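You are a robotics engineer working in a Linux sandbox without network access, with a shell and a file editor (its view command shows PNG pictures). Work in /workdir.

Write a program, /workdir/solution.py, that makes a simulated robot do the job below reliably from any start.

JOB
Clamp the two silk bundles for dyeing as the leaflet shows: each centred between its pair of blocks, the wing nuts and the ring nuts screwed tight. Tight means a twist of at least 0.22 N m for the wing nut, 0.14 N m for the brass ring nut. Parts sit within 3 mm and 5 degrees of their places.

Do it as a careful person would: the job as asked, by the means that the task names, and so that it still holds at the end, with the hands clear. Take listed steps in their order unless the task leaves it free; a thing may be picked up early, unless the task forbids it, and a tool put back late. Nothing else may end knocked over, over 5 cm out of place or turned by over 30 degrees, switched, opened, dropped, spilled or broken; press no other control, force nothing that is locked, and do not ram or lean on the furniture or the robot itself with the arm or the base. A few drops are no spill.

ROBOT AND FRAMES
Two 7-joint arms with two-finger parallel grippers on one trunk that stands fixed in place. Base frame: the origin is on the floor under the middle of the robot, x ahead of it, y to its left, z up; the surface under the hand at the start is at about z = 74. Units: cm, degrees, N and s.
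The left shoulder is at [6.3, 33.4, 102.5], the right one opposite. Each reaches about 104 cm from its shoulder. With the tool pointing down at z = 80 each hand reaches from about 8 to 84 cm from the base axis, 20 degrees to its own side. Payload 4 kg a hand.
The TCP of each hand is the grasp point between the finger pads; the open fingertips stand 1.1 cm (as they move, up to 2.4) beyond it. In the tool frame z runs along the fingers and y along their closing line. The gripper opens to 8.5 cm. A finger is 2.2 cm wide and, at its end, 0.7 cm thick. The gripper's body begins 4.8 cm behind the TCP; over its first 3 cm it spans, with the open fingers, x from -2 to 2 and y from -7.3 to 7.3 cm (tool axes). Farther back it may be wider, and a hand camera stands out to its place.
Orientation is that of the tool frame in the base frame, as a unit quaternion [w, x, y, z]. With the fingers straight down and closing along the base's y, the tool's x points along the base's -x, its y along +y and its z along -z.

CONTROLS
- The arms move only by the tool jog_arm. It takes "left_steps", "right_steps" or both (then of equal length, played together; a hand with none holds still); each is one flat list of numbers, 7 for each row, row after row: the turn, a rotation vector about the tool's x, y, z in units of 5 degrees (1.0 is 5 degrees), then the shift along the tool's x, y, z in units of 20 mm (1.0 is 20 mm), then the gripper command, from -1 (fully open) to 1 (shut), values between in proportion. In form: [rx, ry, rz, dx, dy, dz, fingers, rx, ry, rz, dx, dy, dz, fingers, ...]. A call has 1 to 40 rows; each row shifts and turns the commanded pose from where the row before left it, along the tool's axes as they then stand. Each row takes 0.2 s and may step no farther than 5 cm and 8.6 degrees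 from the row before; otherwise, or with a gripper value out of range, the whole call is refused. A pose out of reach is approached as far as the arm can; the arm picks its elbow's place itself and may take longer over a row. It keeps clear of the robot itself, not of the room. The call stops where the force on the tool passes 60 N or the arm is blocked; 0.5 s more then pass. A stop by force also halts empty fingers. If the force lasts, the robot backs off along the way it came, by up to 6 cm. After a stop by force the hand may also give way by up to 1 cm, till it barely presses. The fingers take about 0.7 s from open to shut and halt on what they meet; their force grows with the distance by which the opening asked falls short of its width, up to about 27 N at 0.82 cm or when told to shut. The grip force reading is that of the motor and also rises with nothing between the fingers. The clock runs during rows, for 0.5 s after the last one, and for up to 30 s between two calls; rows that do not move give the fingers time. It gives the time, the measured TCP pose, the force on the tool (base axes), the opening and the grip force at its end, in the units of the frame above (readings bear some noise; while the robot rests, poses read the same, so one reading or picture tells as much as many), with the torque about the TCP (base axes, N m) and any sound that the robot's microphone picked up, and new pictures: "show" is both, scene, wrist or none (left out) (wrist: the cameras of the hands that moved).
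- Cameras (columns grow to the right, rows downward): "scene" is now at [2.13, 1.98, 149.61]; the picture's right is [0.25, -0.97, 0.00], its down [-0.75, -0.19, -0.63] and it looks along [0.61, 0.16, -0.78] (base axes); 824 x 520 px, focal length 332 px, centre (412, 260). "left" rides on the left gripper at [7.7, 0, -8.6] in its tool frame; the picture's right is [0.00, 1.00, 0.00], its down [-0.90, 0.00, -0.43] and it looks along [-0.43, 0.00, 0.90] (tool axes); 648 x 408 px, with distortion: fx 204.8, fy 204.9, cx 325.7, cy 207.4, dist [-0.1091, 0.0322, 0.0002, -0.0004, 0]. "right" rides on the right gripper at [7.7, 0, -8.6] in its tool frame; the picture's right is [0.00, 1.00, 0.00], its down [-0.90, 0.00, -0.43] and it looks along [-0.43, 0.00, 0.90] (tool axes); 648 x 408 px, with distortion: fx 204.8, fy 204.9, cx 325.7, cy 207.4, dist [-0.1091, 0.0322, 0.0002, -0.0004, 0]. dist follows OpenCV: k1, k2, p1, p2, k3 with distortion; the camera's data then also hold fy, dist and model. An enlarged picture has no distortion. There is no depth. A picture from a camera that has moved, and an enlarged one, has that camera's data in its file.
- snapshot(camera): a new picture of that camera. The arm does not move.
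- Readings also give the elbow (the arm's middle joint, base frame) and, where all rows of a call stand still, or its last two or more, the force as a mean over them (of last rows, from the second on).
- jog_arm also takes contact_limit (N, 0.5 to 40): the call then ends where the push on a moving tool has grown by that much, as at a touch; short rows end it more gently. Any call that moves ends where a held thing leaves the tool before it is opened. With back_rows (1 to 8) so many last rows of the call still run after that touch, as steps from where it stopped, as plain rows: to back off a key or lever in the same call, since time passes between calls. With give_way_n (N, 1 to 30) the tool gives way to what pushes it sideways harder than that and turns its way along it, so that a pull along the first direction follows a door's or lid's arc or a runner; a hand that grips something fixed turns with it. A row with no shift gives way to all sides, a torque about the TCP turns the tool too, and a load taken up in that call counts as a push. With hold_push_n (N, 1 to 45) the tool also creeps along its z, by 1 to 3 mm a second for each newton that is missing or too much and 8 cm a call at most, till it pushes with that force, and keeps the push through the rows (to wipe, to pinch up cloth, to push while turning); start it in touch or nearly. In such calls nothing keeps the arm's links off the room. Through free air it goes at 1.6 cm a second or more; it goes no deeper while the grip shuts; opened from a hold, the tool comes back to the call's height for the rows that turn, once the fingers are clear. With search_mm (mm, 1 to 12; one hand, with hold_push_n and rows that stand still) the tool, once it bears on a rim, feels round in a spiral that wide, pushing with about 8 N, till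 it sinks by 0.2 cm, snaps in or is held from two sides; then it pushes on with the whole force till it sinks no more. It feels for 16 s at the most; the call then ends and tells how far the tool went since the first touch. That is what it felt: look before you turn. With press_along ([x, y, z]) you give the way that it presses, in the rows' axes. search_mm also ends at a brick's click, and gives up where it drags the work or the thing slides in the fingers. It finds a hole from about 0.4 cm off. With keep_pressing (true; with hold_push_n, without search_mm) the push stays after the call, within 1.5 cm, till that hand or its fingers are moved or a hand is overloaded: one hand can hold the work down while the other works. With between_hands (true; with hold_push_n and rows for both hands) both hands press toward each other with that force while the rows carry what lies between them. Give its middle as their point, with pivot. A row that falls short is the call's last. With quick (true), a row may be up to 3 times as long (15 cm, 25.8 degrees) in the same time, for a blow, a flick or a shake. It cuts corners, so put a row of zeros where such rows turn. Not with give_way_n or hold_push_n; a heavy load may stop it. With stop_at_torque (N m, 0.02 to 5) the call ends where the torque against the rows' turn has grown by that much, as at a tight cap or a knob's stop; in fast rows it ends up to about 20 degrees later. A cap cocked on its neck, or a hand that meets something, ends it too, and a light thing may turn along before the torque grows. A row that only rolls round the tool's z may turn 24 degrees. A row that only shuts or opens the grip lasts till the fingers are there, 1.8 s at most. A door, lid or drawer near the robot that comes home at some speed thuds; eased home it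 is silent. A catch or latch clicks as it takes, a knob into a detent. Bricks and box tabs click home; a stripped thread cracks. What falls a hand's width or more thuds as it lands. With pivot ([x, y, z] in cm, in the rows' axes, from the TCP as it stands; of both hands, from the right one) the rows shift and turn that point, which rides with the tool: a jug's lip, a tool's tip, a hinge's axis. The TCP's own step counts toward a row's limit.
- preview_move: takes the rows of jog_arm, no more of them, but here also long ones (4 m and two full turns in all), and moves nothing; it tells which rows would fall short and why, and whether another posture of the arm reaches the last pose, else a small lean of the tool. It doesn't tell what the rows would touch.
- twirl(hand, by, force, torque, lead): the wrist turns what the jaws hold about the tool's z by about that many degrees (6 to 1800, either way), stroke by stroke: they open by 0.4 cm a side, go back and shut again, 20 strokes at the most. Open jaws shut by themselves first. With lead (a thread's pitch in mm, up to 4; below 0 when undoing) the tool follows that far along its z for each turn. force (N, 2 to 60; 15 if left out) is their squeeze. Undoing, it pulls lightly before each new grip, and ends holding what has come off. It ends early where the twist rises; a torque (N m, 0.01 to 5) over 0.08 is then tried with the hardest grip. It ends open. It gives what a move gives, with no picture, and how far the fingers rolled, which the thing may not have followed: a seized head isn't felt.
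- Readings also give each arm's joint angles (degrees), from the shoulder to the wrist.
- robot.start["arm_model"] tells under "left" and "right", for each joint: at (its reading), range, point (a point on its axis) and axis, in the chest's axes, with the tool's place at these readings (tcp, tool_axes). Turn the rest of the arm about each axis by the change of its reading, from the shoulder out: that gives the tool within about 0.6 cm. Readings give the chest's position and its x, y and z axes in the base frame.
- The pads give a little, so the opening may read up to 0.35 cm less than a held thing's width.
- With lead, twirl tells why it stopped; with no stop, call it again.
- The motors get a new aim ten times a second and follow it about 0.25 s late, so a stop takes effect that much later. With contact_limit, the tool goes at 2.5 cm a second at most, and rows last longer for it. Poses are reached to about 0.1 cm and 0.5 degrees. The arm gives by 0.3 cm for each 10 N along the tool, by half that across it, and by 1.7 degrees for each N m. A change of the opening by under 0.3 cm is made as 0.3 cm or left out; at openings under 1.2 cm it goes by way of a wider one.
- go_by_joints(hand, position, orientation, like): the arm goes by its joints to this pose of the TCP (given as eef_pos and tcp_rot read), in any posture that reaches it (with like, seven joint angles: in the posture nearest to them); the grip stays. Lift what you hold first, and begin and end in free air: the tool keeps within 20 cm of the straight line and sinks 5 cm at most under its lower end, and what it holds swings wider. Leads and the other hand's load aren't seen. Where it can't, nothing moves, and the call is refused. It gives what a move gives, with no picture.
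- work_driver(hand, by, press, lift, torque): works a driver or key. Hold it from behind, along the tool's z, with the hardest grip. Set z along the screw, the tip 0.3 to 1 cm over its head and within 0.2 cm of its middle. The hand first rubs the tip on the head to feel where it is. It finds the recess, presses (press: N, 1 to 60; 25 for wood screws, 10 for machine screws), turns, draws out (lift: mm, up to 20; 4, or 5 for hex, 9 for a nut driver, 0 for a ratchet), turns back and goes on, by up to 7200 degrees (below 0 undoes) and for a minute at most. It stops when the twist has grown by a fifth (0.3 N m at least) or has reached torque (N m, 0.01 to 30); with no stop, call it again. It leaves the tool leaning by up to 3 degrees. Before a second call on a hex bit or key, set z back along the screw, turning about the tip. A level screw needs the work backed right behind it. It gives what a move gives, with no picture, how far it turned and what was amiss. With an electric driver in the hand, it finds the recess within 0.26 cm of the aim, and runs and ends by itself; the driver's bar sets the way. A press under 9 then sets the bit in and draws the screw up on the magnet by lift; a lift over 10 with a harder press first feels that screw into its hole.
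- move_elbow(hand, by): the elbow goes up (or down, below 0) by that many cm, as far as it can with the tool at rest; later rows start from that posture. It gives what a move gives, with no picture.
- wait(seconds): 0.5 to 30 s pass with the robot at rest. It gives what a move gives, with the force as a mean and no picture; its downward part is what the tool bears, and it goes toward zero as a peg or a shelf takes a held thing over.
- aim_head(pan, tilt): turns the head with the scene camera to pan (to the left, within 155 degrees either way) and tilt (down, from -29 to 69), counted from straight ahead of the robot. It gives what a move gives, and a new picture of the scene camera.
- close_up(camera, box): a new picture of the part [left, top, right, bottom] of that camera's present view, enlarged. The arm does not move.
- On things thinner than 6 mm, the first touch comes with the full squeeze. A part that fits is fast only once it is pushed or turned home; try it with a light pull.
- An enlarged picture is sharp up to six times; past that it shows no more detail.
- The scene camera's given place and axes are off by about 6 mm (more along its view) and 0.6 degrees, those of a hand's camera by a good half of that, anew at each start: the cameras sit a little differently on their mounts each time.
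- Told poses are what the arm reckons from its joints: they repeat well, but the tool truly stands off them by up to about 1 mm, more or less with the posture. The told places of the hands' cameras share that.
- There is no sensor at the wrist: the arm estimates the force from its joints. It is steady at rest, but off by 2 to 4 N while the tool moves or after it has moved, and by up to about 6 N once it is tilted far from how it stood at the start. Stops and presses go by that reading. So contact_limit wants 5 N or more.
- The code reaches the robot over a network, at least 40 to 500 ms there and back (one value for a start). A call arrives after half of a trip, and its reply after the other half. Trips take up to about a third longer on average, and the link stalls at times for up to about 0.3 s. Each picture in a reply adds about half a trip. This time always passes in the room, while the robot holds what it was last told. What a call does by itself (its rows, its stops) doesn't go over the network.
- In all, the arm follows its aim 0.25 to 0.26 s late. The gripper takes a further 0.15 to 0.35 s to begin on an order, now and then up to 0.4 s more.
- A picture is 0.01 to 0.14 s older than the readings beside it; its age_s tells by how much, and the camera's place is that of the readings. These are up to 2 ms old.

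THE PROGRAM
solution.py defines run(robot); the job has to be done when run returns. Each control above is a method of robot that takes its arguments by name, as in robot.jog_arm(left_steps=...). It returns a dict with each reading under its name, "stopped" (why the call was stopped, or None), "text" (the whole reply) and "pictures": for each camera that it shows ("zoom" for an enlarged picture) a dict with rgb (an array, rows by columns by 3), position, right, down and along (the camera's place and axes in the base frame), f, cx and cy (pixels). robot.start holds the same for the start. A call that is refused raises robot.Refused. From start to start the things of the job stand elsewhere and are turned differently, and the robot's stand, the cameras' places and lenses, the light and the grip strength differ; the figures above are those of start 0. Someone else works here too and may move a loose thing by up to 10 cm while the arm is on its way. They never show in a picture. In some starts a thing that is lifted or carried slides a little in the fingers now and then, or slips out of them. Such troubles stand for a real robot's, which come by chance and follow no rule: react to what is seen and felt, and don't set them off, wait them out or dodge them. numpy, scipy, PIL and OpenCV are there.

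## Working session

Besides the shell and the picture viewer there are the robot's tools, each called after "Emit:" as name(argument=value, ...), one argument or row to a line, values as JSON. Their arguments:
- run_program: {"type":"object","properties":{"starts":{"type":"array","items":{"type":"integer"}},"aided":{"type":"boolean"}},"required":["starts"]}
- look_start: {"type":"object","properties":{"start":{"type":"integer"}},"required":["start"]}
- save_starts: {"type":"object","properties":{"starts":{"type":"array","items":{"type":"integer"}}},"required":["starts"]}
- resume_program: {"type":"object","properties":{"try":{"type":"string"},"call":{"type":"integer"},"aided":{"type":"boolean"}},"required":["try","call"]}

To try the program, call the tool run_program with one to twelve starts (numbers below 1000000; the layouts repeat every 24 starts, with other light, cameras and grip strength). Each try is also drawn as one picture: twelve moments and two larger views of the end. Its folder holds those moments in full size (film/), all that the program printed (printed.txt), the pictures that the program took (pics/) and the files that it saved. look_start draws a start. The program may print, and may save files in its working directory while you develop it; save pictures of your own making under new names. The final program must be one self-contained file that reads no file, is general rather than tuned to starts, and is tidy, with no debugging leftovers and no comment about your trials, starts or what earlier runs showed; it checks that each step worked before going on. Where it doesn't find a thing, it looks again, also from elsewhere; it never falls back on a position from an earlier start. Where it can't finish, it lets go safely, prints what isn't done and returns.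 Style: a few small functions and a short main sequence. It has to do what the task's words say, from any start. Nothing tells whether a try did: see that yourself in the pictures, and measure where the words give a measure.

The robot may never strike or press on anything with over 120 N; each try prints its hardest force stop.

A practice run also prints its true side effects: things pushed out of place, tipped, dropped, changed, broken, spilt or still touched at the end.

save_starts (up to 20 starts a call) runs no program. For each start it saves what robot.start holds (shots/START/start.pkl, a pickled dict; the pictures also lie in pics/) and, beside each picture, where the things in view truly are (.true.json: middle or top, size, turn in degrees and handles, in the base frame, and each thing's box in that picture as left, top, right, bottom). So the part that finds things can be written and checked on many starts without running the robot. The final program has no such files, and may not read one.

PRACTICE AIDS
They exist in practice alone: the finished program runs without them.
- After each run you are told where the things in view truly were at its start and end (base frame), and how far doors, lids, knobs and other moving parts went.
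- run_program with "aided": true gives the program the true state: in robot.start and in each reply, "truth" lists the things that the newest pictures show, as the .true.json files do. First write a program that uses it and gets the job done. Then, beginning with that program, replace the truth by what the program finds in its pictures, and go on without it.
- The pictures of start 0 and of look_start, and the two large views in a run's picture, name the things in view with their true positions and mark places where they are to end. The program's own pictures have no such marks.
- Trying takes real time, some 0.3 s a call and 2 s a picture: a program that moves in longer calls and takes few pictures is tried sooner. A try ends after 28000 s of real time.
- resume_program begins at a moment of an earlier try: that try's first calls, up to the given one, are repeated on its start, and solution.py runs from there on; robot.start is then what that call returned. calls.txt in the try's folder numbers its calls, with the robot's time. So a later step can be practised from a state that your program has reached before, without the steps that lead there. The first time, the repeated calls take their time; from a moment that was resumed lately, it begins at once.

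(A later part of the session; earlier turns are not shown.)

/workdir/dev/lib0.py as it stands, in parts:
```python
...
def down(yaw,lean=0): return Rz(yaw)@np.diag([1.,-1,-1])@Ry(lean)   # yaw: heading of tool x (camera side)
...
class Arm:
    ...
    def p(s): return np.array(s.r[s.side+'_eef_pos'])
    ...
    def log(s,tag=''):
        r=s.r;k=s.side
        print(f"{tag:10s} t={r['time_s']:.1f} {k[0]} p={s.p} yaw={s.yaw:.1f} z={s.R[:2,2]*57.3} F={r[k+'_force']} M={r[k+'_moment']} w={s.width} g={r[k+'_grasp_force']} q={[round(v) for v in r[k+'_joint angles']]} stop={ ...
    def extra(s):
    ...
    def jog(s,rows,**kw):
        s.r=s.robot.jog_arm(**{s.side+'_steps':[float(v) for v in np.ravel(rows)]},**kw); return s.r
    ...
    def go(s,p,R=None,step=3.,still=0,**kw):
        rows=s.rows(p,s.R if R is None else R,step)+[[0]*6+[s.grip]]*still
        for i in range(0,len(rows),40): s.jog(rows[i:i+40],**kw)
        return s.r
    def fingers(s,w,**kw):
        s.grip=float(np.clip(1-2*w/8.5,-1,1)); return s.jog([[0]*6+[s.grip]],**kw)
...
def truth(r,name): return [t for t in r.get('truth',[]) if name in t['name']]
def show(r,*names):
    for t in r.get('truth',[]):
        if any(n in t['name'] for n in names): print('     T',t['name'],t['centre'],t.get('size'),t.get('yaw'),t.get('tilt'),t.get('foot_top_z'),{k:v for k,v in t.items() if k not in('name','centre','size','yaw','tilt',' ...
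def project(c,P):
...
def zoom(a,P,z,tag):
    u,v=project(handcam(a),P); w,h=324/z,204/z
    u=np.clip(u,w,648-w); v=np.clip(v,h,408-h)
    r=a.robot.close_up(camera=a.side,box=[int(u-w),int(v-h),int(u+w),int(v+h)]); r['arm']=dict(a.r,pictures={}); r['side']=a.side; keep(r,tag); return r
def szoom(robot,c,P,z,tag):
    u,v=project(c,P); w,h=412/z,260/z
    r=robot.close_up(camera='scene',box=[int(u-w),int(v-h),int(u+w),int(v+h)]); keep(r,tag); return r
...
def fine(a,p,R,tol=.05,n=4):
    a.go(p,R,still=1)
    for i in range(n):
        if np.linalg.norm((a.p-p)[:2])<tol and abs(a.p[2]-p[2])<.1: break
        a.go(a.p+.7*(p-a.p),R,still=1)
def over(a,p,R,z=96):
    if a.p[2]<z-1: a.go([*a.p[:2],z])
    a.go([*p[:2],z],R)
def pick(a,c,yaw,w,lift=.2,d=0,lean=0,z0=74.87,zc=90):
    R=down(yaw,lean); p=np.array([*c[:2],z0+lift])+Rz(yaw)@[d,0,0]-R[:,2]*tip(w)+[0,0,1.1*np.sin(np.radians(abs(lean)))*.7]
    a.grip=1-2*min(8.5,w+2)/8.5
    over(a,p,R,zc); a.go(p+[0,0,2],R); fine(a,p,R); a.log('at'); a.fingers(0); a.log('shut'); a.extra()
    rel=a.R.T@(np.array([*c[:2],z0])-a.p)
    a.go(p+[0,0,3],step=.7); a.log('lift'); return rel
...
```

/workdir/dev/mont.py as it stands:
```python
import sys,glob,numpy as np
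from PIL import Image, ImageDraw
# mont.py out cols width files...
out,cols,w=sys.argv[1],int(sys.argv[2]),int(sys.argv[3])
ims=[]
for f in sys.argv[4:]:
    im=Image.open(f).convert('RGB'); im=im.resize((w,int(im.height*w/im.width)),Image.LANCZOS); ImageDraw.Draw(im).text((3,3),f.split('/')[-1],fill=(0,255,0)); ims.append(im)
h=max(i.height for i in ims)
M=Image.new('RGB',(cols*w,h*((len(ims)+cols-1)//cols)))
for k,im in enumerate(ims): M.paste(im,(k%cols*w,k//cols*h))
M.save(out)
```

Emit:
run_program(
  starts=[2],
  aided=true,
)

```text
start 2: the program ran to its end; ended at 295 s after 162 calls; force stops 0; side effects: clamp washer0 is still touched; picture: runs/006_start2/film.png
truly, at the start (base frame, cm): clamp base middle [59.5, -3.5, 82.7], turned -90.0 degrees; red round block middle [72.5, -21.0, 75.4], turned 90.0 degrees; red round block middle [63.0, -31.0, 75.4], turned 90.0 degrees; cream silk bundle middle [52.5, 14.0, 75.8], turned 93.0 degrees; clamp bar middle [72.5, 19.0, 75.5], turned 90.0 degrees; yellow square block middle [72.5, -31.0, 75.4], turned 90.0 degrees; yellow square block middle [63.0, -21.0, 75.4], turned 90.0 degrees; pink silk bundle middle [52.5, 25.2, 75.8], turned 88.0 degrees; clamp bar middle [63.0, 19.0, 75.5], turned 90.0 degrees; steel washer middle [72.5, 0.5, 75.8], turned 90.0 degrees; steel washer middle [72.5, -7.5, 75.8], turned 90.0 degrees; wing nut middle [55.2, -19.7, 75.8], turned 42.0 degrees; brass ring nut middle [56.0, -30.5, 77.0], turned 90.0 degrees; wing nut middle [50.5, -20.5, 75.8], turned 90.0 degrees; brass ring nut middle [50.5, -30.5, 77.0], turned 90.0 degrees; blue work board middle [62.0, -3.5, 74.8], turned -90.0 degrees
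truly, at the end (base frame, cm): clamp base middle [58.8, -8.4, 82.7], turned -84.0 degrees; red round block middle [58.8, -8.5, 80.0], turned 108.0 degrees; red round block middle [58.8, -8.7, 77.2], turned 106.0 degrees; cream silk bundle middle [58.9, -8.7, 78.6], turned 96.0 degrees; clamp bar middle [58.7, -8.5, 86.0], turned 96.0 degrees; yellow square block middle [58.7, -8.6, 84.9], turned 97.0 degrees; yellow square block middle [58.7, -8.6, 82.2], turned 97.0 degrees; pink silk bundle middle [58.7, -8.8, 83.5], turned 96.0 degrees; clamp bar middle [58.8, -8.5, 81.1], turned 96.0 degrees; steel washer middle [49.8, -29.9, 96.2], turned 89.0 degrees; steel washer middle [59.5, -15.8, 86.8], turned 118.0 degrees; wing nut middle [55.3, -20.2, 75.8], turned 11.0 degrees; brass ring nut middle [56.0, -30.5, 77.0], turned 90.0 degrees; wing nut middle [50.5, -20.5, 75.8], turned 90.0 degrees; brass ring nut middle [50.5, -30.5, 77.0], turned 90.0 degrees; blue work board middle [62.0, -3.5, 74.8], turned -90.0 degrees
.4, -0.7, 2.6] M=[0.11, 0.23, 0.24] w=2.4 g=27.0 q=[22, 33, -2, 90, 3, 43, -5] stop=None
   >> ["right joints allow a turn about the tool's z of: [220.0, -220.0]"]
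down       t=269.2 r p=[ 58.89 -11.31  89.16] yaw=20.0 z=[13.985  5.119] F=[0.6, 0.0, 3.2] M=[0.11, 0.32, 0.1] w=2.4 g=26.8 q=[21, 34, -2, 91, 3, 40, -5] stop=None
touch      t=272.8 r p=[ 58.85 -11.32  88.55] yaw=20.0 z=[13.856  5.212] F=[0.4, -1.3, 5.4] M=[0.35, 0.22, 0.08] w=2.4 g=26.5 q=[21, 35, -2, 92, 3, 38, -5] stop=stopped in row 10 (right hand): the force on the tool changed by as much as was asked; the commanded pose now lies on the row's line, as far along as the tool got
open       t=273.9 r p=[ 58.83 -11.33  88.58] yaw=20.0 z=[13.856  5.212] F=[-1.0, -1.5, 4.5] M=[0.2, 0.17, 0.06] w=3.6 g=0.0 q=[21, 35, -2, 92, 3, 39, -5] stop=None
   >> ["right joints allow a turn about the tool's z of: [220.0, -220.0]"]
     T steel washer [72.5, 0.5, 75.8] [2.4, 2.4, 0.3] 90.0 0 [75.7, 76.0] {}
     T steel washer [59.5, -10.9, 86.8] [2.4, 2.4, 0.3] 112.0 0 [86.6, 86.9] {}
at         t=281.5 r p=[71.93  0.48 77.71] yaw=-0.3 z=[14.997 -0.5  ] F=[-1.3, -1.6, 2.6] M=[0.33, -0.14, 0.06] w=4.4 g=0.0 q=[32, 65, 7, 49, 3, 53, -32] stop=None
shut       t=282.7 r p=[71.93  0.49 77.72] yaw=-0.3 z=[14.997 -0.5  ] F=[-1.3, -1.4, 2.7] M=[0.31, -0.14, 0.06] w=2.4 g=27.0 q=[32, 65, 7, 49, 3, 53, -32] stop=None
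   >> ["right joints allow a turn about the tool's z of: [160.0, -230.0]"]
lift       t=284.2 r p=[71.85  0.54 80.75] yaw=-0.3 z=[14.996 -0.614] F=[-1.0, 0.3, 3.4] M=[0.02, 0.08, -0.05] w=2.4 g=26.7 q=[33, 63, 7, 48, 3, 57, -32] stop=None
above      t=288.6 r p=[59.01  3.85 92.83] yaw=20.3 z=[14.158  5.307] F=[0.2, 0.8, 1.5] M=[-0.08, 0.12, 0.0] w=2.4 g=26.7 q=[37, 41, 0, 71, 5, 54, -19] stop=None
thread     t=291.4 r p=[59.05  3.83 91.53] yaw=20.3 z=[14.158  5.307] F=[-0.1, -3.5, 3.9] M=[0.47, 0.33, 0.15] w=2.4 g=26.8 q=[37, 42, 0, 72, 5, 52, -19] stop=stopped in row 11 (right hand): the force on the tool changed by as much as was asked; the commanded pose now lies on the row's line, as far along as the tool got
   >> ["right joints allow a turn about the tool's z of: [190.0, -220.0]", "stopped in row 11 (right hand): the force on the tool changed by as much as was asked; the commanded pose now lies on the row's line, as far along as the tool got"]
     T steel washer [59.6, 4.1, 89.7] [2.4, 2.4, 0.3] 111.0 4 [89.4, 89.9] {}
     T steel washer [59.5, -10.9, 86.8] [2.4, 2.4, 0.3] 112.0 0 [86.6, 86.9] {}
```

```bash
cd /workdir; D=$(ls -d runs/*|tail -1); echo $D; grep -v '>> \[\]' $D/printed.txt | sed 's/M=.*w=/w=/; s/q=\[.*\] stop=None//; s/yaw=.*F=/F=/' | cut -c1-240 | head -n -14
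```

```text
runs/006_start2
home       t=7.8 l p=[50.02 35.02 99.98] F=[0.3, -0.8, 0.8] w=8.53 g=0.0 
home       t=15.5 r p=[ 49.96 -29.97  99.97] F=[1.7, -0.8, 1.0] w=8.53 g=0.2 
at         t=20.6 r p=[ 63.02 -31.03  77.1 ] F=[-2.5, -1.0, 0.3] w=7.25 g=0.0 
shut       t=22.5 r p=[ 63.01 -31.03  77.12] F=[-2.7, -0.8, 0.5] w=5.12 g=27.1 
   >> ["right joints allow a turn about the tool's z of: [240.0, -180.0]"]
lift       t=24.1 r p=[ 63.02 -31.02  80.15] F=[0.8, 0.2, 0.3] w=5.12 g=26.6 
down       t=36.6 r p=[59.75 -3.6  79.54] F=[-1.1, -0.4, 0.9] w=5.12 g=26.3 
touch      t=41.0 r p=[59.51 -3.46 78.93] F=[0.0, -1.1, 1.8] w=5.12 g=26.7 q=[25, 56, -8, 67, 8, 58, 6] stop=stopped in row 9 (right hand): the force on the tool changed by as much as was asked; the commanded pose now lies on the row's line
open       t=42.2 r p=[59.51 -3.47 78.92] F=[0.0, -1.1, 1.2] w=6.35 g=0.0 
   >> ["right joints allow a turn about the tool's z of: [200.0, -190.0]"]
     T clamp base [59.5, -3.5, 82.7] [20.0, 10.0, 15.6] -90.0 0 [74.9, 90.5] {}
     T red round block [72.5, -21.0, 75.4] [5.2, 5.2, 1.0] 90.0 0 [74.9, 75.9] {}
     T red round block [59.5, -3.4, 77.2] [5.2, 5.2, 1.0] 100.0 0 [76.7, 77.7] {}
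at         t=54.8 l p=[52.61 11.53 77.62] F=[-0.1, 1.1, -0.3] w=7.72 g=0.0 
shut       t=56.7 l p=[52.69 11.51 77.7 ] F=[-0.5, 1.0, 1.6] w=5.33 g=25.7 
   >> ["left joints allow a turn about the tool's z of: [160.0, -280.0]"]
lift       t=58.3 l p=[52.59 11.5  80.55] F=[0.2, 0.1, -1.4] w=5.33 g=25.6 
down       t=68.3 l p=[59.54 -5.96 80.73] F=[-0.5, -0.7, 0.7] w=5.33 g=25.7 
touch      t=72.3 l p=[59.55 -5.96 80.5 ] F=[-0.1, -0.9, 1.2] w=5.33 g=25.8 q=[30, 63, -18, 49, 17, 70, 46] stop=stopped in row 8 (left hand): the force on the tool changed by as much as was asked; the commanded pose now lies on the row's l
open       t=73.4 l p=[59.55 -5.96 80.48] F=[0.1, -0.9, 0.4] w=6.92 g=0.1 
   >> ["left joints allow a turn about the tool's z of: [130.0, -240.0]"]
     T clamp base [59.5, -3.5, 82.7] [20.0, 10.0, 15.6] -90.0 0 [74.9, 90.5] {}
     T cream silk bundle [59.5, -3.4, 78.6] [8.0, 5.7, 1.8] 90.0 0 [77.7, 79.5] {}
at         t=83.7 r p=[ 72.47 -21.    77.08] F=[0.3, -2.1, 4.9] w=7.15 g=0.1 
shut       t=86.3 r p=[ 72.51 -20.98  77.11] F=[-0.3, -3.1, 5.4] w=5.08 g=27.0 
   >> ["right joints allow a turn about the tool's z of: [210.0, -170.0]"]
lift       t=87.8 r p=[ 72.48 -20.93  80.12] F=[1.7, 0.0, 1.9] w=5.08 g=26.7 
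down       t=97.3 r p=[59.47 -3.29 82.08] F=[-1.3, -0.5, 2.5] w=5.05 g=25.8 
touch      t=101.0 r p=[59.54 -3.48 82.05] F=[-3.4, 0.0, 5.0] w=5.05 g=25.7 q=[26, 53, -7, 66, 6, 61, 7] stop=stopped in row 6 (right hand): the force on the tool changed by as much as was asked; the commanded pose now lies on the row's lin
open       t=102.1 r p=[59.52 -3.5  81.93] F=[1.2, -0.2, 3.0] w=6.45 g=0.0 
   >> ["right joints allow a turn about the tool's z of: [200.0, -190.0]"]
     T red round block [59.6, -3.5, 80.0] [5.2, 5.2, 1.0] 101.0 0 [79.5, 80.5] {}
     T red round block [59.6, -3.6, 77.2] [5.2, 5.2, 1.0] 99.0 0 [76.7, 77.7] {}
     T cream silk bundle [59.6, -3.6, 78.6] [8.0, 5.7, 1.8] 89.0 0 [77.7, 79.5] {}
at         t=111.5 l p=[63.03 17.02 77.16] F=[-0.5, 0.9, 0.3] w=6.92 g=0.0 
shut       t=113.4 l p=[63.05 17.01 77.18] F=[-0.5, 1.0, 1.0] w=5.0 g=26.7 
   >> ["left joints allow a turn about the tool's z of: [130.0, -280.0]"]
lift       t=114.9 l p=[62.98 17.05 80.16] F=[-0.1, 0.3, -1.3] w=5.0 g=27.1 
above      t=119.8 l p=[59.52 -5.53 93.16] F=[-0.8, 0.1, -1.3] w=5.0 g=26.7 
thread     t=123.0 l p=[59.5  -5.56 91.32] F=[-0.3, 0.2, 0.6] w=5.0 g=26.6 
   >> ["left joints allow a turn about the tool's z of: [140.0, -240.0]"]
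down       t=127.1 l p=[59.52 -5.56 83.14] F=[0.5, 1.4, 0.8] w=5.0 g=26.2 
touch      t=133.1 l p=[59.58 -5.56 82.7 ] F=[-0.4, 1.6, 3.0] w=5.0 g=26.6 q=[30, 61, -18, 49, 16, 72, 47] stop=stopped in row 8 (left hand): the force on the tool changed by as much as was asked; the commanded pose now lies on the row's li
open       t=134.3 l p=[59.58 -5.55 82.68] F=[-0.1, 1.8, 1.6] w=6.25 g=0.1 
   >> ["left joints allow a turn about the tool's z of: [130.0, -240.0]"]
     T clamp base [59.5, -3.5, 82.7] [20.0, 10.0, 15.6] -90.0 0 [74.9, 90.5] {}
     T cream silk bundle [59.6, -3.6, 78.6] [8.0, 5.7, 1.8] 89.0 0 [77.7, 79.5] {}
     T clamp bar [72.5, 19.0, 75.5] [19.0, 5.0, 1.2] 90.0 0 [74.9, 76.1] {}
     T clamp bar [59.6, -3.5, 81.1] [19.0, 5.0, 1.2] 90.0 0 [80.5, 81.7] {}
at         t=146.0 r p=[ 62.99 -20.98  77.19] F=[-0.9, 0.1, 1.4] w=6.72 g=0.1 
shut       t=147.9 r p=[ 63.03 -20.98  77.23] F=[0.5, -0.6, 1.4] w=4.6 g=26.8 
   >> ["right joints allow a turn about the tool's z of: [290.0, -130.0]"]
lift       t=149.4 r p=[ 63.02 -21.05  80.2 ] F=[1.0, -1.7, 0.6] w=4.6 g=26.7 
down       t=157.8 r p=[59.49 -3.59 84.43] F=[1.3, -3.4, 3.5] w=4.6 g=26.7 
touch      t=161.2 r p=[59.52 -3.43 83.98] F=[-1.3, 0.3, 2.8] w=4.6 g=26.8 q=[21, 53, -17, 64, 15, 65, 52] stop=stopped in row 9 (right hand): the force on the tool changed by as much as was asked; the commanded pose now lies on the row's l
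open       t=162.5 r p=[59.5  -3.42 83.91] F=[-0.3, -1.2, 0.9] w=5.8 g=0.1 
   >> ["right joints allow a turn about the tool's z of: [250.0, -140.0]"]
     T yellow square block [72.5, -31.0, 75.4] [4.6, 4.6, 1.0] 90.0 0 [74.9, 75.9] {}
     T yellow square block [59.6, -3.4, 82.2] [4.6, 4.6, 1.0] 90.0 0 [81.7, 82.7] {}
at         t=173.1 l p=[52.46 25.2  77.37] F=[-1.1, 0.9, 0.5] w=7.72 g=0.1 
shut       t=174.9 l p=[52.49 25.18 77.41] F=[-0.6, 1.2, 3.2] w=5.33 g=25.8 
   >> ["left joints allow a turn about the tool's z of: [150.0, -310.0]"]
lift       t=176.5 l p=[52.51 25.3  80.22] F=[0.5, 0.6, -1.6] w=5.33 g=26.4 
down       t=185.1 l p=[59.49 -3.48 85.56] F=[-1.1, -0.6, 0.1] w=5.33 g=26.1 
touch      t=189.4 l p=[59.54 -3.58 85.16] F=[-1.8, 0.1, 1.4] w=5.33 g=26.5 q=[28, 58, -18, 51, 16, 74, 48] stop=stopped in row 9 (left hand): the force on the tool changed by as much as was asked; the commanded pose now lies on the row's l
open       t=190.7 l p=[59.51 -3.55 85.13] F=[-1.3, -0.1, 0.2] w=6.92 g=0.0 
   >> ["left joints allow a turn about the tool's z of: [130.0, -240.0]"]
     T pink silk bundle [59.5, -3.6, 83.6] [8.0, 5.7, 1.8] 90.0 0 [82.7, 84.5] {}
at         t=201.3 r p=[ 72.46 -31.    77.2 ] F=[-0.3, -2.1, 2.8] w=6.6 g=0.0 
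shut       t=203.2 r p=[ 72.46 -30.99  77.22] F=[-0.4, -1.9, 2.5] w=4.6 g=26.7 
   >> ["right joints allow a turn about the tool's z of: [280.0, -110.0]"]
lift       t=204.7 r p=[ 72.48 -30.98  80.26] F=[-0.2, -0.6, -1.1] w=4.6 g=26.0 
down       t=212.8 r p=[59.48 -3.46 87.18] F=[-0.4, 0.5, 3.9] w=4.6 g=26.7 
touch      t=216.2 r p=[59.49 -3.47 86.77] F=[-0.6, -2.0, 4.5] w=4.6 g=26.4 q=[22, 51, -16, 63, 13, 68, 54] stop=stopped in row 9 (right hand): the force on the tool changed by as much as was asked; the commanded pose now lies on the row's 
open       t=217.3 r p=[59.45 -3.48 86.69] F=[-1.3, -1.2, 1.8] w=5.8 g=0.0 
   >> ["right joints allow a turn about the tool's z of: [260.0, -140.0]"]
     T yellow square block [59.5, -3.4, 85.0] [4.6, 4.6, 1.0] 90.0 0 [84.5, 85.5] {}
     T yellow square block [59.6, -3.4, 82.2] [4.6, 4.6, 1.0] 90.0 0 [81.7, 82.7] {}
at         t=226.7 l p=[72.47 18.97 77.09] F=[-1.0, 0.3, 0.0] w=6.92 g=0.0 
shut       t=228.4 l p=[72.51 19.   77.09] F=[-1.0, 0.5, 0.0] w=5.0 g=26.7 
   >> ["left joints allow a turn about the tool's z of: [110.0, -270.0]"]
lift       t=229.9 l p=[72.48 19.02 80.17] F=[-1.0, -0.4, -1.9] w=5.0 g=27.1 
above      t=235.8 l p=[59.52 -3.49 92.97] F=[0.1, -0.4, -1.3] w=5.0 g=26.1 
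thread     t=238.8 l p=[59.53 -3.49 91.16] F=[-0.5, -0.1, -0.7] w=5.0 g=26.7 
   >> ["left joints allow a turn about the tool's z of: [140.0, -250.0]"]
down       t=240.9 l p=[59.51 -3.52 88.14] F=[0.1, 1.5, 0.0] w=5.0 g=26.5 
touch      t=244.1 l p=[59.57 -3.54 87.62] F=[-0.6, 1.6, 2.4] w=5.0 g=26.1 q=[28, 56, -16, 50, 14, 76, 49] stop=stopped in row 8 (left hand): the force on the tool changed by as much as was asked; the commanded pose now lies on the row's li
open       t=245.2 l p=[59.53 -3.51 87.57] F=[-0.9, 1.6, 0.5] w=6.25 g=0.0 
   >> ["left joints allow a turn about the tool's z of: [130.0, -240.0]"]
     T clamp base [59.5, -3.5, 82.7] [20.0, 10.0, 15.6] -90.0 0 [74.9, 90.5] {}
     T cream silk bundle [59.6, -3.6, 78.6] [8.0, 5.7, 1.8] 89.0 0 [77.7, 79.5] {}
     T clamp bar [59.6, -3.5, 86.0] [19.0, 5.0, 1.2] 90.0 0 [85.4, 86.6] {}
     T pink silk bundle [59.5, -3.6, 83.5] [8.0, 5.7, 1.8] 90.0 0 [82.6, 84.4] {}
     T clamp bar [59.6, -3.5, 81.1] [19.0, 5.0, 1.2] 90.0 0 [80.5, 81.7] {}
at         t=255.1 r p=[71.86 -7.49 77.75] F=[1.0, -1.9, 0.8] w=4.4 g=0.0 
shut       t=256.9 r p=[71.86 -7.5  77.75] F=[1.1, -1.8, 1.0] w=2.4 g=26.9 
   >> ["right joints allow a turn about the tool's z of: [180.0, -230.0]"]
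lift       t=258.5 r p=[71.86 -7.54 80.8 ] F=[-0.8, -1.0, 1.8] w=2.4 g=27.3 
above      t=264.5 r p=[ 58.85 -11.32  92.9 ] F=[0.4, -1.9, 2.3] w=2.4 g=26.5 
thread     t=267.7 r p=[ 58.95 -11.29  90.96] F=[0.4, -0.7, 2.6] w=2.4 g=27.0 
   >> ["right joints allow a turn about the tool's z of: [220.0, -220.0]"]
down       t=269.2 r p=[ 58.89 -11.31  89.16] F=[0.6, 0.0, 3.2] w=2.4 g=26.8 
```

```bash
cd /workdir && tail -5 runs/006_start2/calls.txt; python3 - <<'E'
s=open('dev/lib0.py').read()
a=s.index('        print(f"{tag:10s}'); b=s.index('    def jog')
s=s[:a]+'''        print(f"{tag} {r['time_s']:.0f}s {k[0]} {r[k+'_eef_pos']} y{s.yaw:.0f} F{r[k+'_force']} Mz{r[k+'_moment'][2]} w{s.width} g{r[k+'_grasp_force']:.0f} j{r[k+'_joint angles'][6]:.0f}",(r['stopped'] or '')[:70])
    def extra(s):
        e=[l for l in s.r['text'].split('\\n') if not l.startswith(('left_','right_','time_s','chest','head','stopped in','left joints','right joints'))]
        if e: print('   >>',e)
'''+s[b:]
s=s.replace("t['centre'],t.get('size'),","t['centre'],").replace("'     T',t['name']","'  T',t['name'][:8]")
open('dev/lib0.py','w').write(s)
E
cat > dev/e4.py <<'E'
def near(r,name,P): 
    for t in truth(r,name):
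        if np.hypot(*(np.array(t['centre'][:2])-P[:2]))<9 and t['centre'][2]>80: print('  T',t['name'][:8],t['centre'],t['yaw'],t['tilt'],t['foot_top_z'],{k:v for k,v in t.items() if k not in('name','centre','size','yaw','tilt','foot_top_z','box')} or '')
def run(robot):
    L,R=Arm(robot,'left'),Arm(robot,'right')
    sc=robot.snapshot(camera='scene')['pictures']['scene']
    R.go(R.p-[0,0,2.8],step=.5); R.fingers(3.6); R.go([*R.p[:2],96])
    rel=pick(R,[50.5,-20.5],90,1.6,.3,zc=95)
    A=np.array([59.5,-11.1,90.5]); M=down(110); q=A+[0,0,.3]-M@rel
    over(R,q,M,95); fine(R,q,M); R.log('above'); zoom(R,A,6,'w1')
    robot.snapshot(camera='scene')
    R.go(q-[0,0,1.5],M,step=.1,contact_limit=7); R.log('touch'); R.extra(); near(R.r,'wing',A)
    R.jog([[0]*6+[1]]*4,hold_push_n=6); R.log('push'); R.extra(); near(R.r,'wing',A)
    for i in range(2):
        R.jog([[0,0,3,0,0,0,1]]*6,hold_push_n=6); R.log('turn'); R.extra(); near(R.r,'wing',A)
    zoom(R,A,6,'w2'); robot.snapshot(camera='scene')
    for by in (360,720):
        t=time.time(); R.r=robot.twirl(hand='right',by=by,lead=1.25,force=15); R.log(f'twirl {time.time()-t:.0f}'); R.extra(); near(R.r,'wing',A)
    szoom(robot,sc,A,6,'end')
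E
cat dev/lib0.py dev/e4.py > solution.py
```

```text
158 288.7 s close_up
159 291.4 s jog_arm
160 291.5 s snapshot
161 294.5 s jog_arm
162 294.5 s close_up
```

Emit:
resume_program(
  try="runs/006_start2",
  call=159,
  aided=true,
)

```text
start 2: the program ran to its end; ended at 434 s after 28 calls; force stops 0; side effects: none; picture: runs/007_start2/film.png
truly, at the start (base frame, cm): clamp base middle [59.5, -3.5, 82.7], turned -90.0 degrees; red round block middle [72.5, -21.0, 75.4], turned 90.0 degrees; red round block middle [63.0, -31.0, 75.4], turned 90.0 degrees; cream silk bundle middle [52.5, 14.0, 75.8], turned 93.0 degrees; clamp bar middle [72.5, 19.0, 75.5], turned 90.0 degrees; yellow square block middle [72.5, -31.0, 75.4], turned 90.0 degrees; yellow square block middle [63.0, -21.0, 75.4], turned 90.0 degrees; pink silk bundle middle [52.5, 25.2, 75.8], turned 88.0 degrees; clamp bar middle [63.0, 19.0, 75.5], turned 90.0 degrees; steel washer middle [72.5, 0.5, 75.8], turned 90.0 degrees; steel washer middle [72.5, -7.5, 75.8], turned 90.0 degrees; wing nut middle [55.2, -19.7, 75.8], turned 42.0 degrees; brass ring nut middle [56.0, -30.5, 77.0], turned 90.0 degrees; wing nut middle [50.5, -20.5, 75.8], turned 90.0 degrees; brass ring nut middle [50.5, -30.5, 77.0], turned 90.0 degrees; blue work board middle [62.0, -3.5, 74.8], turned -90.0 degrees
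truly, at the end (base frame, cm): clamp base middle [58.4, -3.8, 82.7], turned -82.0 degrees; red round block middle [58.4, -3.7, 80.0], turned 109.0 degrees; red round block middle [58.5, -3.9, 77.2], turned 107.0 degrees; cream silk bundle middle [58.5, -3.9, 78.6], turned 98.0 degrees; clamp bar middle [58.5, -3.8, 86.0], turned 98.0 degrees; yellow square block middle [58.4, -3.7, 84.9], turned 98.0 degrees; yellow square block middle [58.4, -3.6, 82.2], turned 98.0 degrees; pink silk bundle middle [58.4, -3.8, 83.5], turned 98.0 degrees; clamp bar middle [58.5, -3.7, 81.1], turned 98.0 degrees; steel washer middle [57.4, 3.6, 86.8], turned 121.0 degrees; steel washer middle [59.5, -11.2, 86.8], turned 121.0 degrees; wing nut middle [55.3, -19.7, 75.8], turned 48.0 degrees; brass ring nut middle [56.0, -30.5, 77.0], turned 90.0 degrees; wing nut middle [59.5, -11.2, 88.4], turned 133.0 degrees; brass ring nut middle [50.5, -30.5, 77.0], turned 90.0 degrees; blue work board middle [62.0, -3.5, 74.8], turned -90.0 degrees
at 304s r [50.48, -20.55, 77.55] y90 F[0.5, -1.9, 2.9] Mz0.1 w3.6 g0 j60 
shut 306s r [50.48, -20.55, 77.57] y90 F[-0.2, -1.0, 2.1] Mz0.03 w1.6 g27 j60 
lift 307s r [50.5, -20.45, 80.55] y90 F[1.0, -0.9, 1.4] Mz0.0 w1.6 g27 j60 
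above 312s r [59.5, -11.17, 93.48] y110 F[0.3, -0.8, 3.6] Mz0.1 w1.6 g27 j77 
touch 316s r [59.51, -11.11, 92.01] y110 F[-1.7, -0.8, 4.4] Mz0.26 w1.6 g26 j77 
  T wing nut [59.5, -11.0, 90.3] 110.0 0 [89.4, 91.3] 
push 318s r [59.52, -11.12, 91.88] y110 F[-0.3, -1.9, 4.7] Mz0.24 w1.6 g27 j77 
  T wing nut [59.5, -11.0, 90.2] 110.0 0 [89.2, 91.2] 
turn 320s r [59.47, -11.09, 91.05] y20 F[1.2, -0.7, 3.4] Mz0.07 w1.6 g27 j-3 
  T wing nut [59.5, -11.0, 89.4] 20.0 0 [88.4, 90.4] 
turn 323s r [59.51, -11.05, 90.37] y-70 F[-1.2, 1.9, 3.5] Mz0.06 w1.6 g26 j-82 
  T wing nut [59.5, -11.1, 88.7] -70.0 0 [87.8, 89.7] 
twirl 39 362s r [59.55, -11.2, 90.05] y-70 F[1.3, 0.5, 3.2] Mz0.08 w4.53 g0 j-82 
   >> ['fingers rolled: 360.0', 'strokes: 4']
  T wing nut [59.5, -11.1, 88.4] -48.0 0 [87.5, 89.4] 
twirl 83 434s r [59.5, -11.29, 89.76] y-36 F[-0.2, -1.2, 2.6] Mz0.04 w4.35 g0 j-53 
   >> ['fingers rolled: 686.0', 'strokes: 7']
  T wing nut [59.5, -11.2, 88.4] 133.0 0 [87.4, 89.3]
```

```bash
cd /workdir; D=$(ls -d runs/*|tail -1); echo $D; head -c -1700 $D/printed.txt
```

```text
runs/007_start2
```

```bash
cd /workdir && python3 - <<'E'
s=open('dev/e4.py').read()
open('dev/lib0.py','a').write(s[:s.index('def run')])
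E
cat > dev/e5.py <<'E'
def run(robot):
    L,R=Arm(robot,'left'),Arm(robot,'right')
    sc=robot.snapshot(camera='scene')['pictures']['scene']
    R.go(R.p-[0,0,2.8],step=.5); R.fingers(3.6); R.go([*R.p[:2],96])
    rel=pick(R,[50.5,-20.5],90,1.6,.3,zc=95)
    A=np.array([59.5,-11.1,90.5]); M=down(110); q=A+[0,0,.3]-M@rel
    over(R,q,M,95); fine(R,q,M); R.log('above')
    R.go(q-[0,0,4],M,step=.15,contact_limit=12); R.log('touch'); R.extra(); near(R.r,'wing',A)
    R.jog([[0]*6+[1]]*4,hold_push_n=8); R.log('push'); R.extra(); near(R.r,'wing',A)
    for i in range(24):
        R.jog([[0,0,3,0,0,.0625/12/2,1]]*12+[[0]*6+[1]]*2,stop_at_torque=.3); R.log('turn'); R.extra(); near(R.r,'wing',A)
        if i%4==0 or R.r['stopped']: show(R.r,'base')
        if R.r['stopped']: break
        R.fingers(5.2); R.jog([[0,0,-4.5,0,0,0,R.grip]]*8); R.fingers(0)
    near(R.r,'',A)
    szoom(robot,sc,A,6,'end')
E
cat dev/lib0.py dev/e5.py > solution.py
```

```text
(no output)
```

Emit:
resume_program(
  try="runs/006_start2",
  call=159,
  aided=true,
)

```text
start 2: the program ran to its end; ended at 445 s after 65 calls; force stops 0; side effects: clamp washer1 is still touched; clamp nut1 is still touched; picture: runs/008_start2/film.png
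truly, at the start (base frame, cm): clamp base middle [59.5, -3.5, 82.7], turned -90.0 degrees; red round block middle [72.5, -21.0, 75.4], turned 90.0 degrees; red round block middle [63.0, -31.0, 75.4], turned 90.0 degrees; cream silk bundle middle [52.5, 14.0, 75.8], turned 93.0 degrees; clamp bar middle [72.5, 19.0, 75.5], turned 90.0 degrees; yellow square block middle [72.5, -31.0, 75.4], turned 90.0 degrees; yellow square block middle [63.0, -21.0, 75.4], turned 90.0 degrees; pink silk bundle middle [52.5, 25.2, 75.8], turned 88.0 degrees; clamp bar middle [63.0, 19.0, 75.5], turned 90.0 degrees; steel washer middle [72.5, 0.5, 75.8], turned 90.0 degrees; steel washer middle [72.5, -7.5, 75.8], turned 90.0 degrees; wing nut middle [55.2, -19.7, 75.8], turned 42.0 degrees; brass ring nut middle [56.0, -30.5, 77.0], turned 90.0 degrees; wing nut middle [50.5, -20.5, 75.8], turned 90.0 degrees; brass ring nut middle [50.5, -30.5, 77.0], turned 90.0 degrees; blue work board middle [62.0, -3.5, 74.8], turned -90.0 degrees
truly, at the end (base frame, cm): clamp base middle [60.2, -3.6, 82.7], turned -96.0 degrees; red round block middle [60.2, -3.5, 80.0], turned 95.0 degrees; red round block middle [60.2, -3.7, 77.2], turned 93.0 degrees; cream silk bundle middle [60.3, -3.7, 78.6], turned 84.0 degrees; clamp bar middle [60.1, -3.6, 86.1], turned 84.0 degrees; yellow square block middle [60.3, -3.1, 84.9], turned 85.0 degrees; yellow square block middle [60.3, -3.4, 82.1], turned 84.0 degrees; pink silk bundle middle [60.2, -3.5, 83.5], turned 84.0 degrees; clamp bar middle [60.3, -3.5, 81.0], turned 84.0 degrees; steel washer middle [60.9, 3.8, 87.7], turned 89.0 degrees; steel washer middle [59.4, -11.1, 86.1], turned 153.0 degrees; wing nut middle [55.3, -19.6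, 75.8], turned 44.0 degrees; brass ring nut middle [56.0, -30.5, 77.0], turned 90.0 degrees; wing nut middle [59.4, -11.1, 87.8], turned 103.0 degrees; brass ring nut middle [50.5, -30.5, 77.0], turned 90.0 degrees; blue work board middle [62.0, -3.5, 74.8], turned -90.0 degrees
 g27 j76 
  T wing nut [59.5, -11.0, 88.5] 109.0 0 [87.6, 89.5] 
turn 321s r [59.49, -11.12, 90.0] y-70 F[-2.8, -1.3, 8.8] Mz-0.01 w1.6 g27 j-68 
  T wing nut [59.5, -11.1, 88.4] -70.0 0 [87.5, 89.4] 
  T clamp ba [59.5, -3.6, 82.7] -90.0 0 [74.9, 90.5] {}
turn 330s r [59.42, -11.08, 89.46] y-70 F[-2.4, 0.5, 1.4] Mz-0.07 w1.6 g27 j-65 
  T wing nut [59.4, -11.1, 88.4] 111.0 0 [87.4, 89.3] 
turn 341s r [59.45, -11.14, 89.33] y-70 F[-1.1, -1.3, 0.6] Mz-0.04 w1.6 g27 j-64 
  T wing nut [59.4, -11.1, 88.4] -68.0 0 [87.4, 89.4] 
turn 352s r [59.48, -11.16, 89.26] y-70 F[0.0, -3.1, 2.2] Mz0.11 w1.6 g26 j-64 
  T wing nut [59.4, -11.1, 88.4] 115.0 0 [87.4, 89.3] 
turn 361s r [59.4, -11.19, 89.12] y-71 F[0.8, -5.6, 0.4] Mz0.12 w1.55 g27 j-64 
  T wing nut [59.4, -11.1, 88.2] -59.0 0 [87.3, 89.2] 
  T clamp ba [59.5, -3.6, 82.7] -91.0 0 [74.9, 90.5] {}
turn 371s r [59.44, -11.14, 89.07] y-71 F[0.1, -3.9, 3.1] Mz0.2 w1.48 g27 j-64 
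  T wing nut [59.4, -11.0, 88.2] 131.0 0 [87.3, 89.2] 
turn 382s r [59.4, -11.04, 88.86] y-70 F[0.7, 0.7, 2.8] Mz-0.05 w1.48 g26 j-64 
  T wing nut [59.4, -11.1, 88.1] -48.0 0 [87.1, 89.0] 
turn 391s r [59.46, -11.14, 88.85] y-70 F[-0.6, -1.2, 0.6] Mz0.03 w2.25 g27 j-64 
  T wing nut [59.4, -11.1, 88.0] 147.0 0 [87.1, 89.0] 
turn 406s r [59.4, -11.11, 88.66] y-71 F[-2.7, -2.3, 3.7] Mz-0.02 w1.73 g27 j-64 
  T wing nut [59.5, -11.1, 88.0] -46.0 0 [87.0, 88.9] 
  T clamp ba [59.5, -3.6, 82.7] -90.0 0 [74.9, 90.5] {}
turn 415s r [59.42, -11.16, 88.57] y-70 F[1.5, -3.9, 2.5] Mz-0.01 w1.48 g26 j-64 
  T wing nut [59.4, -11.1, 87.9] 133.0 0 [86.9, 88.8] 
turn 427s r [59.42, -11.22, 88.5] y-70 F[2.3, -4.1, 2.8] Mz-0.06 w1.48 g27 j-64 
  T wing nut [59.4, -11.1, 87.8] -47.0 0 [86.9, 88.8] 
turn 438s r [59.5, -11.15, 88.46] y-70 F[-0.8, -1.7, 4.3] Mz0.01 w1.48 g27 j-63 
  T wing nut [59.5, -11.1, 87.8] 133.0 0 [86.8, 88.7] 
turn 444s r [59.37, -11.02, 88.61] y82 F[-0.5, 1.5, 3.0] Mz0.1 w1.48 g26 j31 stopped in row 4 (right hand): the torque grew by the amount asked; th
  T wing nut [59.4, -11.1, 87.8] 103.0 0 [86.8, 88.7] 
  T clamp ba [60.2, -3.6, 82.7] -96.0 0 [74.9, 90.5] {}
  T clamp ba [60.2, -3.6, 82.7] -96.0 0 [74.9, 90.5] 
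  T clamp ba [60.1, -3.6, 86.1] 84.0 6 [84.5, 87.8] 
  T yellow s [60.3, -3.1, 84.9] 85.0 1 [84.4, 85.4] 
  T pink sil [60.2, -3.5, 83.5] 84.0 1 [82.6, 84.5] 
  T clamp ba [60.3, -3.5, 81.0] 84.0 1 [80.3, 81.8] 
  T steel wa [59.4, -11.1, 86.1] 153.0 6 [85.7, 86.4] 
  T wing nut [59.4, -11.1, 87.8] 103.0 0 [86.8, 88.7]
```

```bash
cd /workdir; D=$(ls -d runs/*|tail -1); echo $D; head -c -1900 $D/printed.txt; python3 dev/mont.py /tmp/m.png 3 600 runs/006_start2/thr*.png runs/007_start2/w1.png $D/end.png
```

```text
runs/008_start2
at 302s r [50.5, -20.5, 77.53] y90 F[0.3, -0.1, 4.1] Mz0.08 w3.6 g0 j60 
shut 303s r [50.5, -20.51, 77.52] y90 F[-0.3, 0.0, 4.4] Mz0.03 w1.6 g27 j60 
lift 305s r [50.5, -20.57, 80.61] y90 F[-0.1, -0.7, 1.7] Mz0.02 w1.6 g27 j61 
above 309s r [59.47, -11.13, 93.53] y110 F[0.7, 1.1, 3.9] Mz-0.05 w1.6 g26 j77 
touch 316s r [59.45, -11.1, 90.15] y110 F[0.5, 0.4, 2.6] Mz0.17 w1.6 g27 j76 stopped in row 28 (right hand): the force on the tool changed by as mu
  T wing nut [59.5, -11.0, 88.5] 109.0 0 [87.6, 89.5] 
push 317s r [59.45, -11.09, 90.15] y110 F[-0.2, 0.0, 8.3] Mz0.17 w1.6 g27 j76 
  T wing nut [59.5, -11.0, 88.5] 109.0 0 [87.6, 89.5] 
turn 321s r [59.49, -11.12, 90.0] y-70 F[-2.8, -1.3, 8.8] Mz-0.01 w1.6 g27 j-68 
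  T wing nut [59.5, -11.1, 88.4] -70.0 0 [87.5, 89.4] 
  T clamp ba [59.5, -3.6, 82.7] -90.0 0 [74.9, 90.5] {}
turn 330s r [59.42, -11.08, 89.46] y-70 F[-2.4, 0.5, 1.4] Mz-0.07 w1.6 g27 j-65 
  T wing nut [59.4, -11.1, 88.4] 111.0 0 [87.4, 89.3] 
turn 341s r [59.45, -11.14, 89.33] y-70 F[-1.1, -1.3, 0.6] Mz-0.04 w1.6 g27 j-64 
  T wing nut [59.4, -11.1, 88.4] -68.0 0 [87.4, 89.4] 
turn 352s r [59.48, -11.16, 89.26] y-70 F[0.0, -3.1, 2.2] Mz0.11 w1.6 
```

View /tmp/m.png

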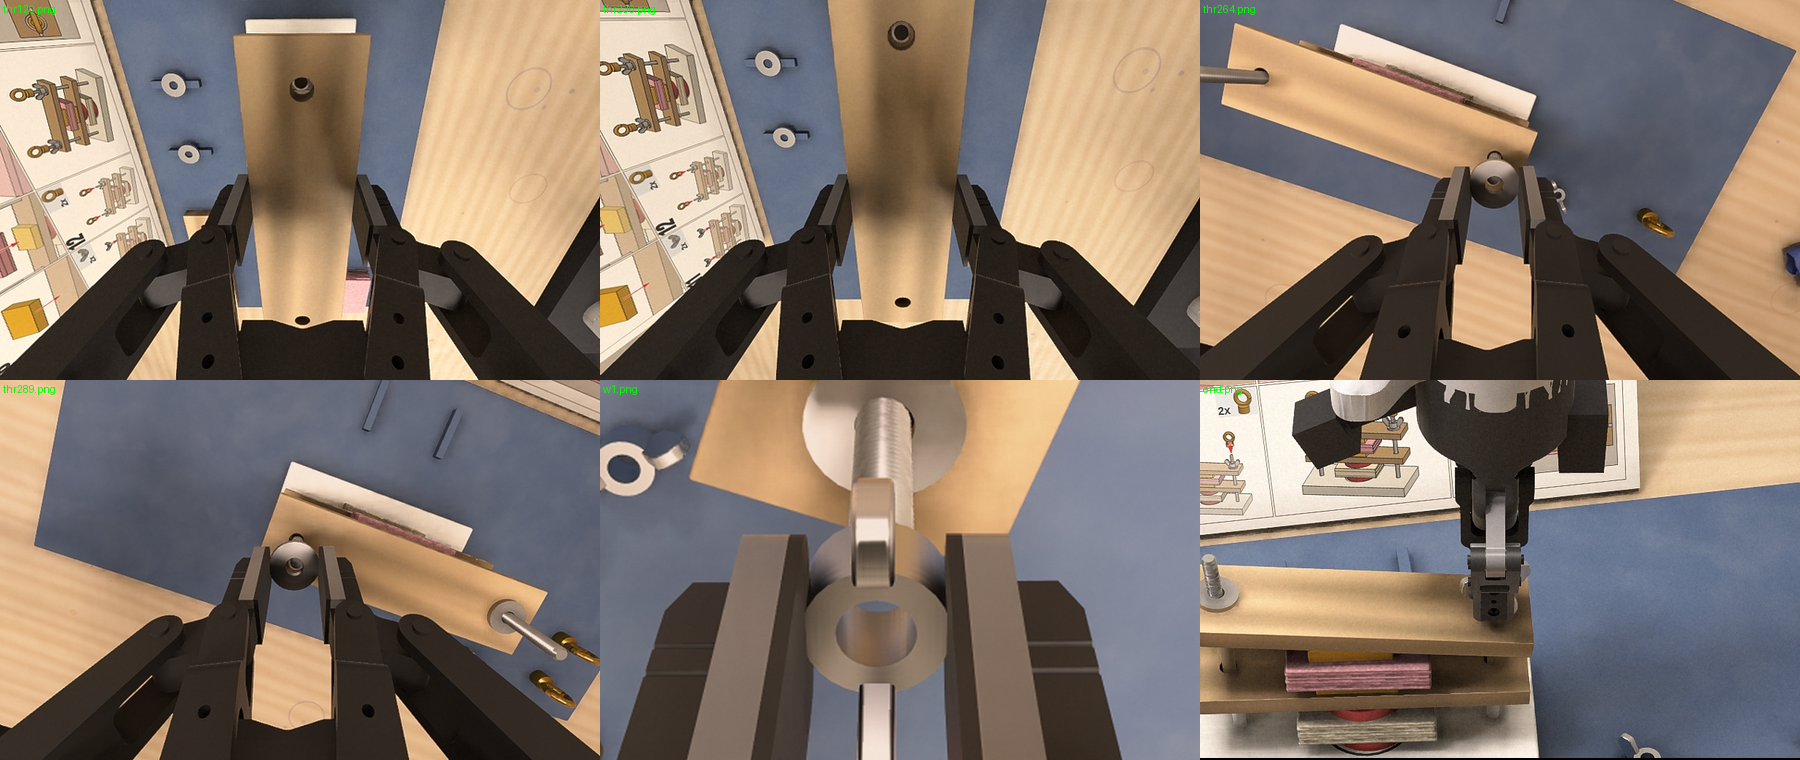

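```bash
cd /workdir && cat > dev/e6.py <<'E'
def brief(a,name,A):
    t=[t for t in truth(a.r,name) if np.hypot(*(np.array(t['centre'][:2])-A[:2]))<3]; b=truth(a.r,'base')[0]
    print(f"y{a.yaw:.0f} z{a.p[2]} Fz{a.r[a.side+'_force'][2]} Mz{a.r[a.side+'_moment'][2]} w{a.width} nut",*[(q['yaw'],q['foot_top_z'][0],q['tilt']) for q in t],'base',b['yaw'],(a.r['stopped'] or '')[:60]); a.extra()
def screw(R,name,A,n,y0,wopen,drop):
    z=R.p[2]
    for i in range(n):
        R.jog([[0,0,2,0,0,0,1]]*18+[[0]*6+[1]]*2,stop_at_torque=.2,hold_push_n=12); brief(R,name,A)
        if R.r['stopped']: break
        R.fingers(wopen); R.jog([[0,0,-4.5,0,0,0,R.grip]]*8); fine(R,np.array([*A[:2],z-.0625*(i+1)+drop]),down(y0)); R.fingers(0)
    for i in range(22):
        R.jog([[0,0,.8,0,0,0,1]]*2+[[0]*6+[1]]*2,hold_push_n=20); brief(R,name,A)
    R.fingers(wopen); R.go([*R.p[:2],99])
def run(robot):
    L,R=Arm(robot,'left'),Arm(robot,'right')
    sc=robot.snapshot(camera='scene')['pictures']['scene']
    R.go(R.p-[0,0,2.8],step=.5); R.fingers(3.6); R.go([*R.p[:2],96])
    rel=pick(R,[50.5,-20.5],90,1.6,.3,zc=95)
    A=np.array([59.5,-11.1,90.5]); M=down(110); q=A+[0,0,.3]-M@rel
    over(R,q,M,95); fine(R,q,M)
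    R.go(q-[0,0,4],M,step=.15,contact_limit=12); R.log('touch')
    screw(R,'wing',A,16,110,5.2,.1)
E
cat dev/lib0.py dev/e6.py > solution.py
```

```text
(no output)
```

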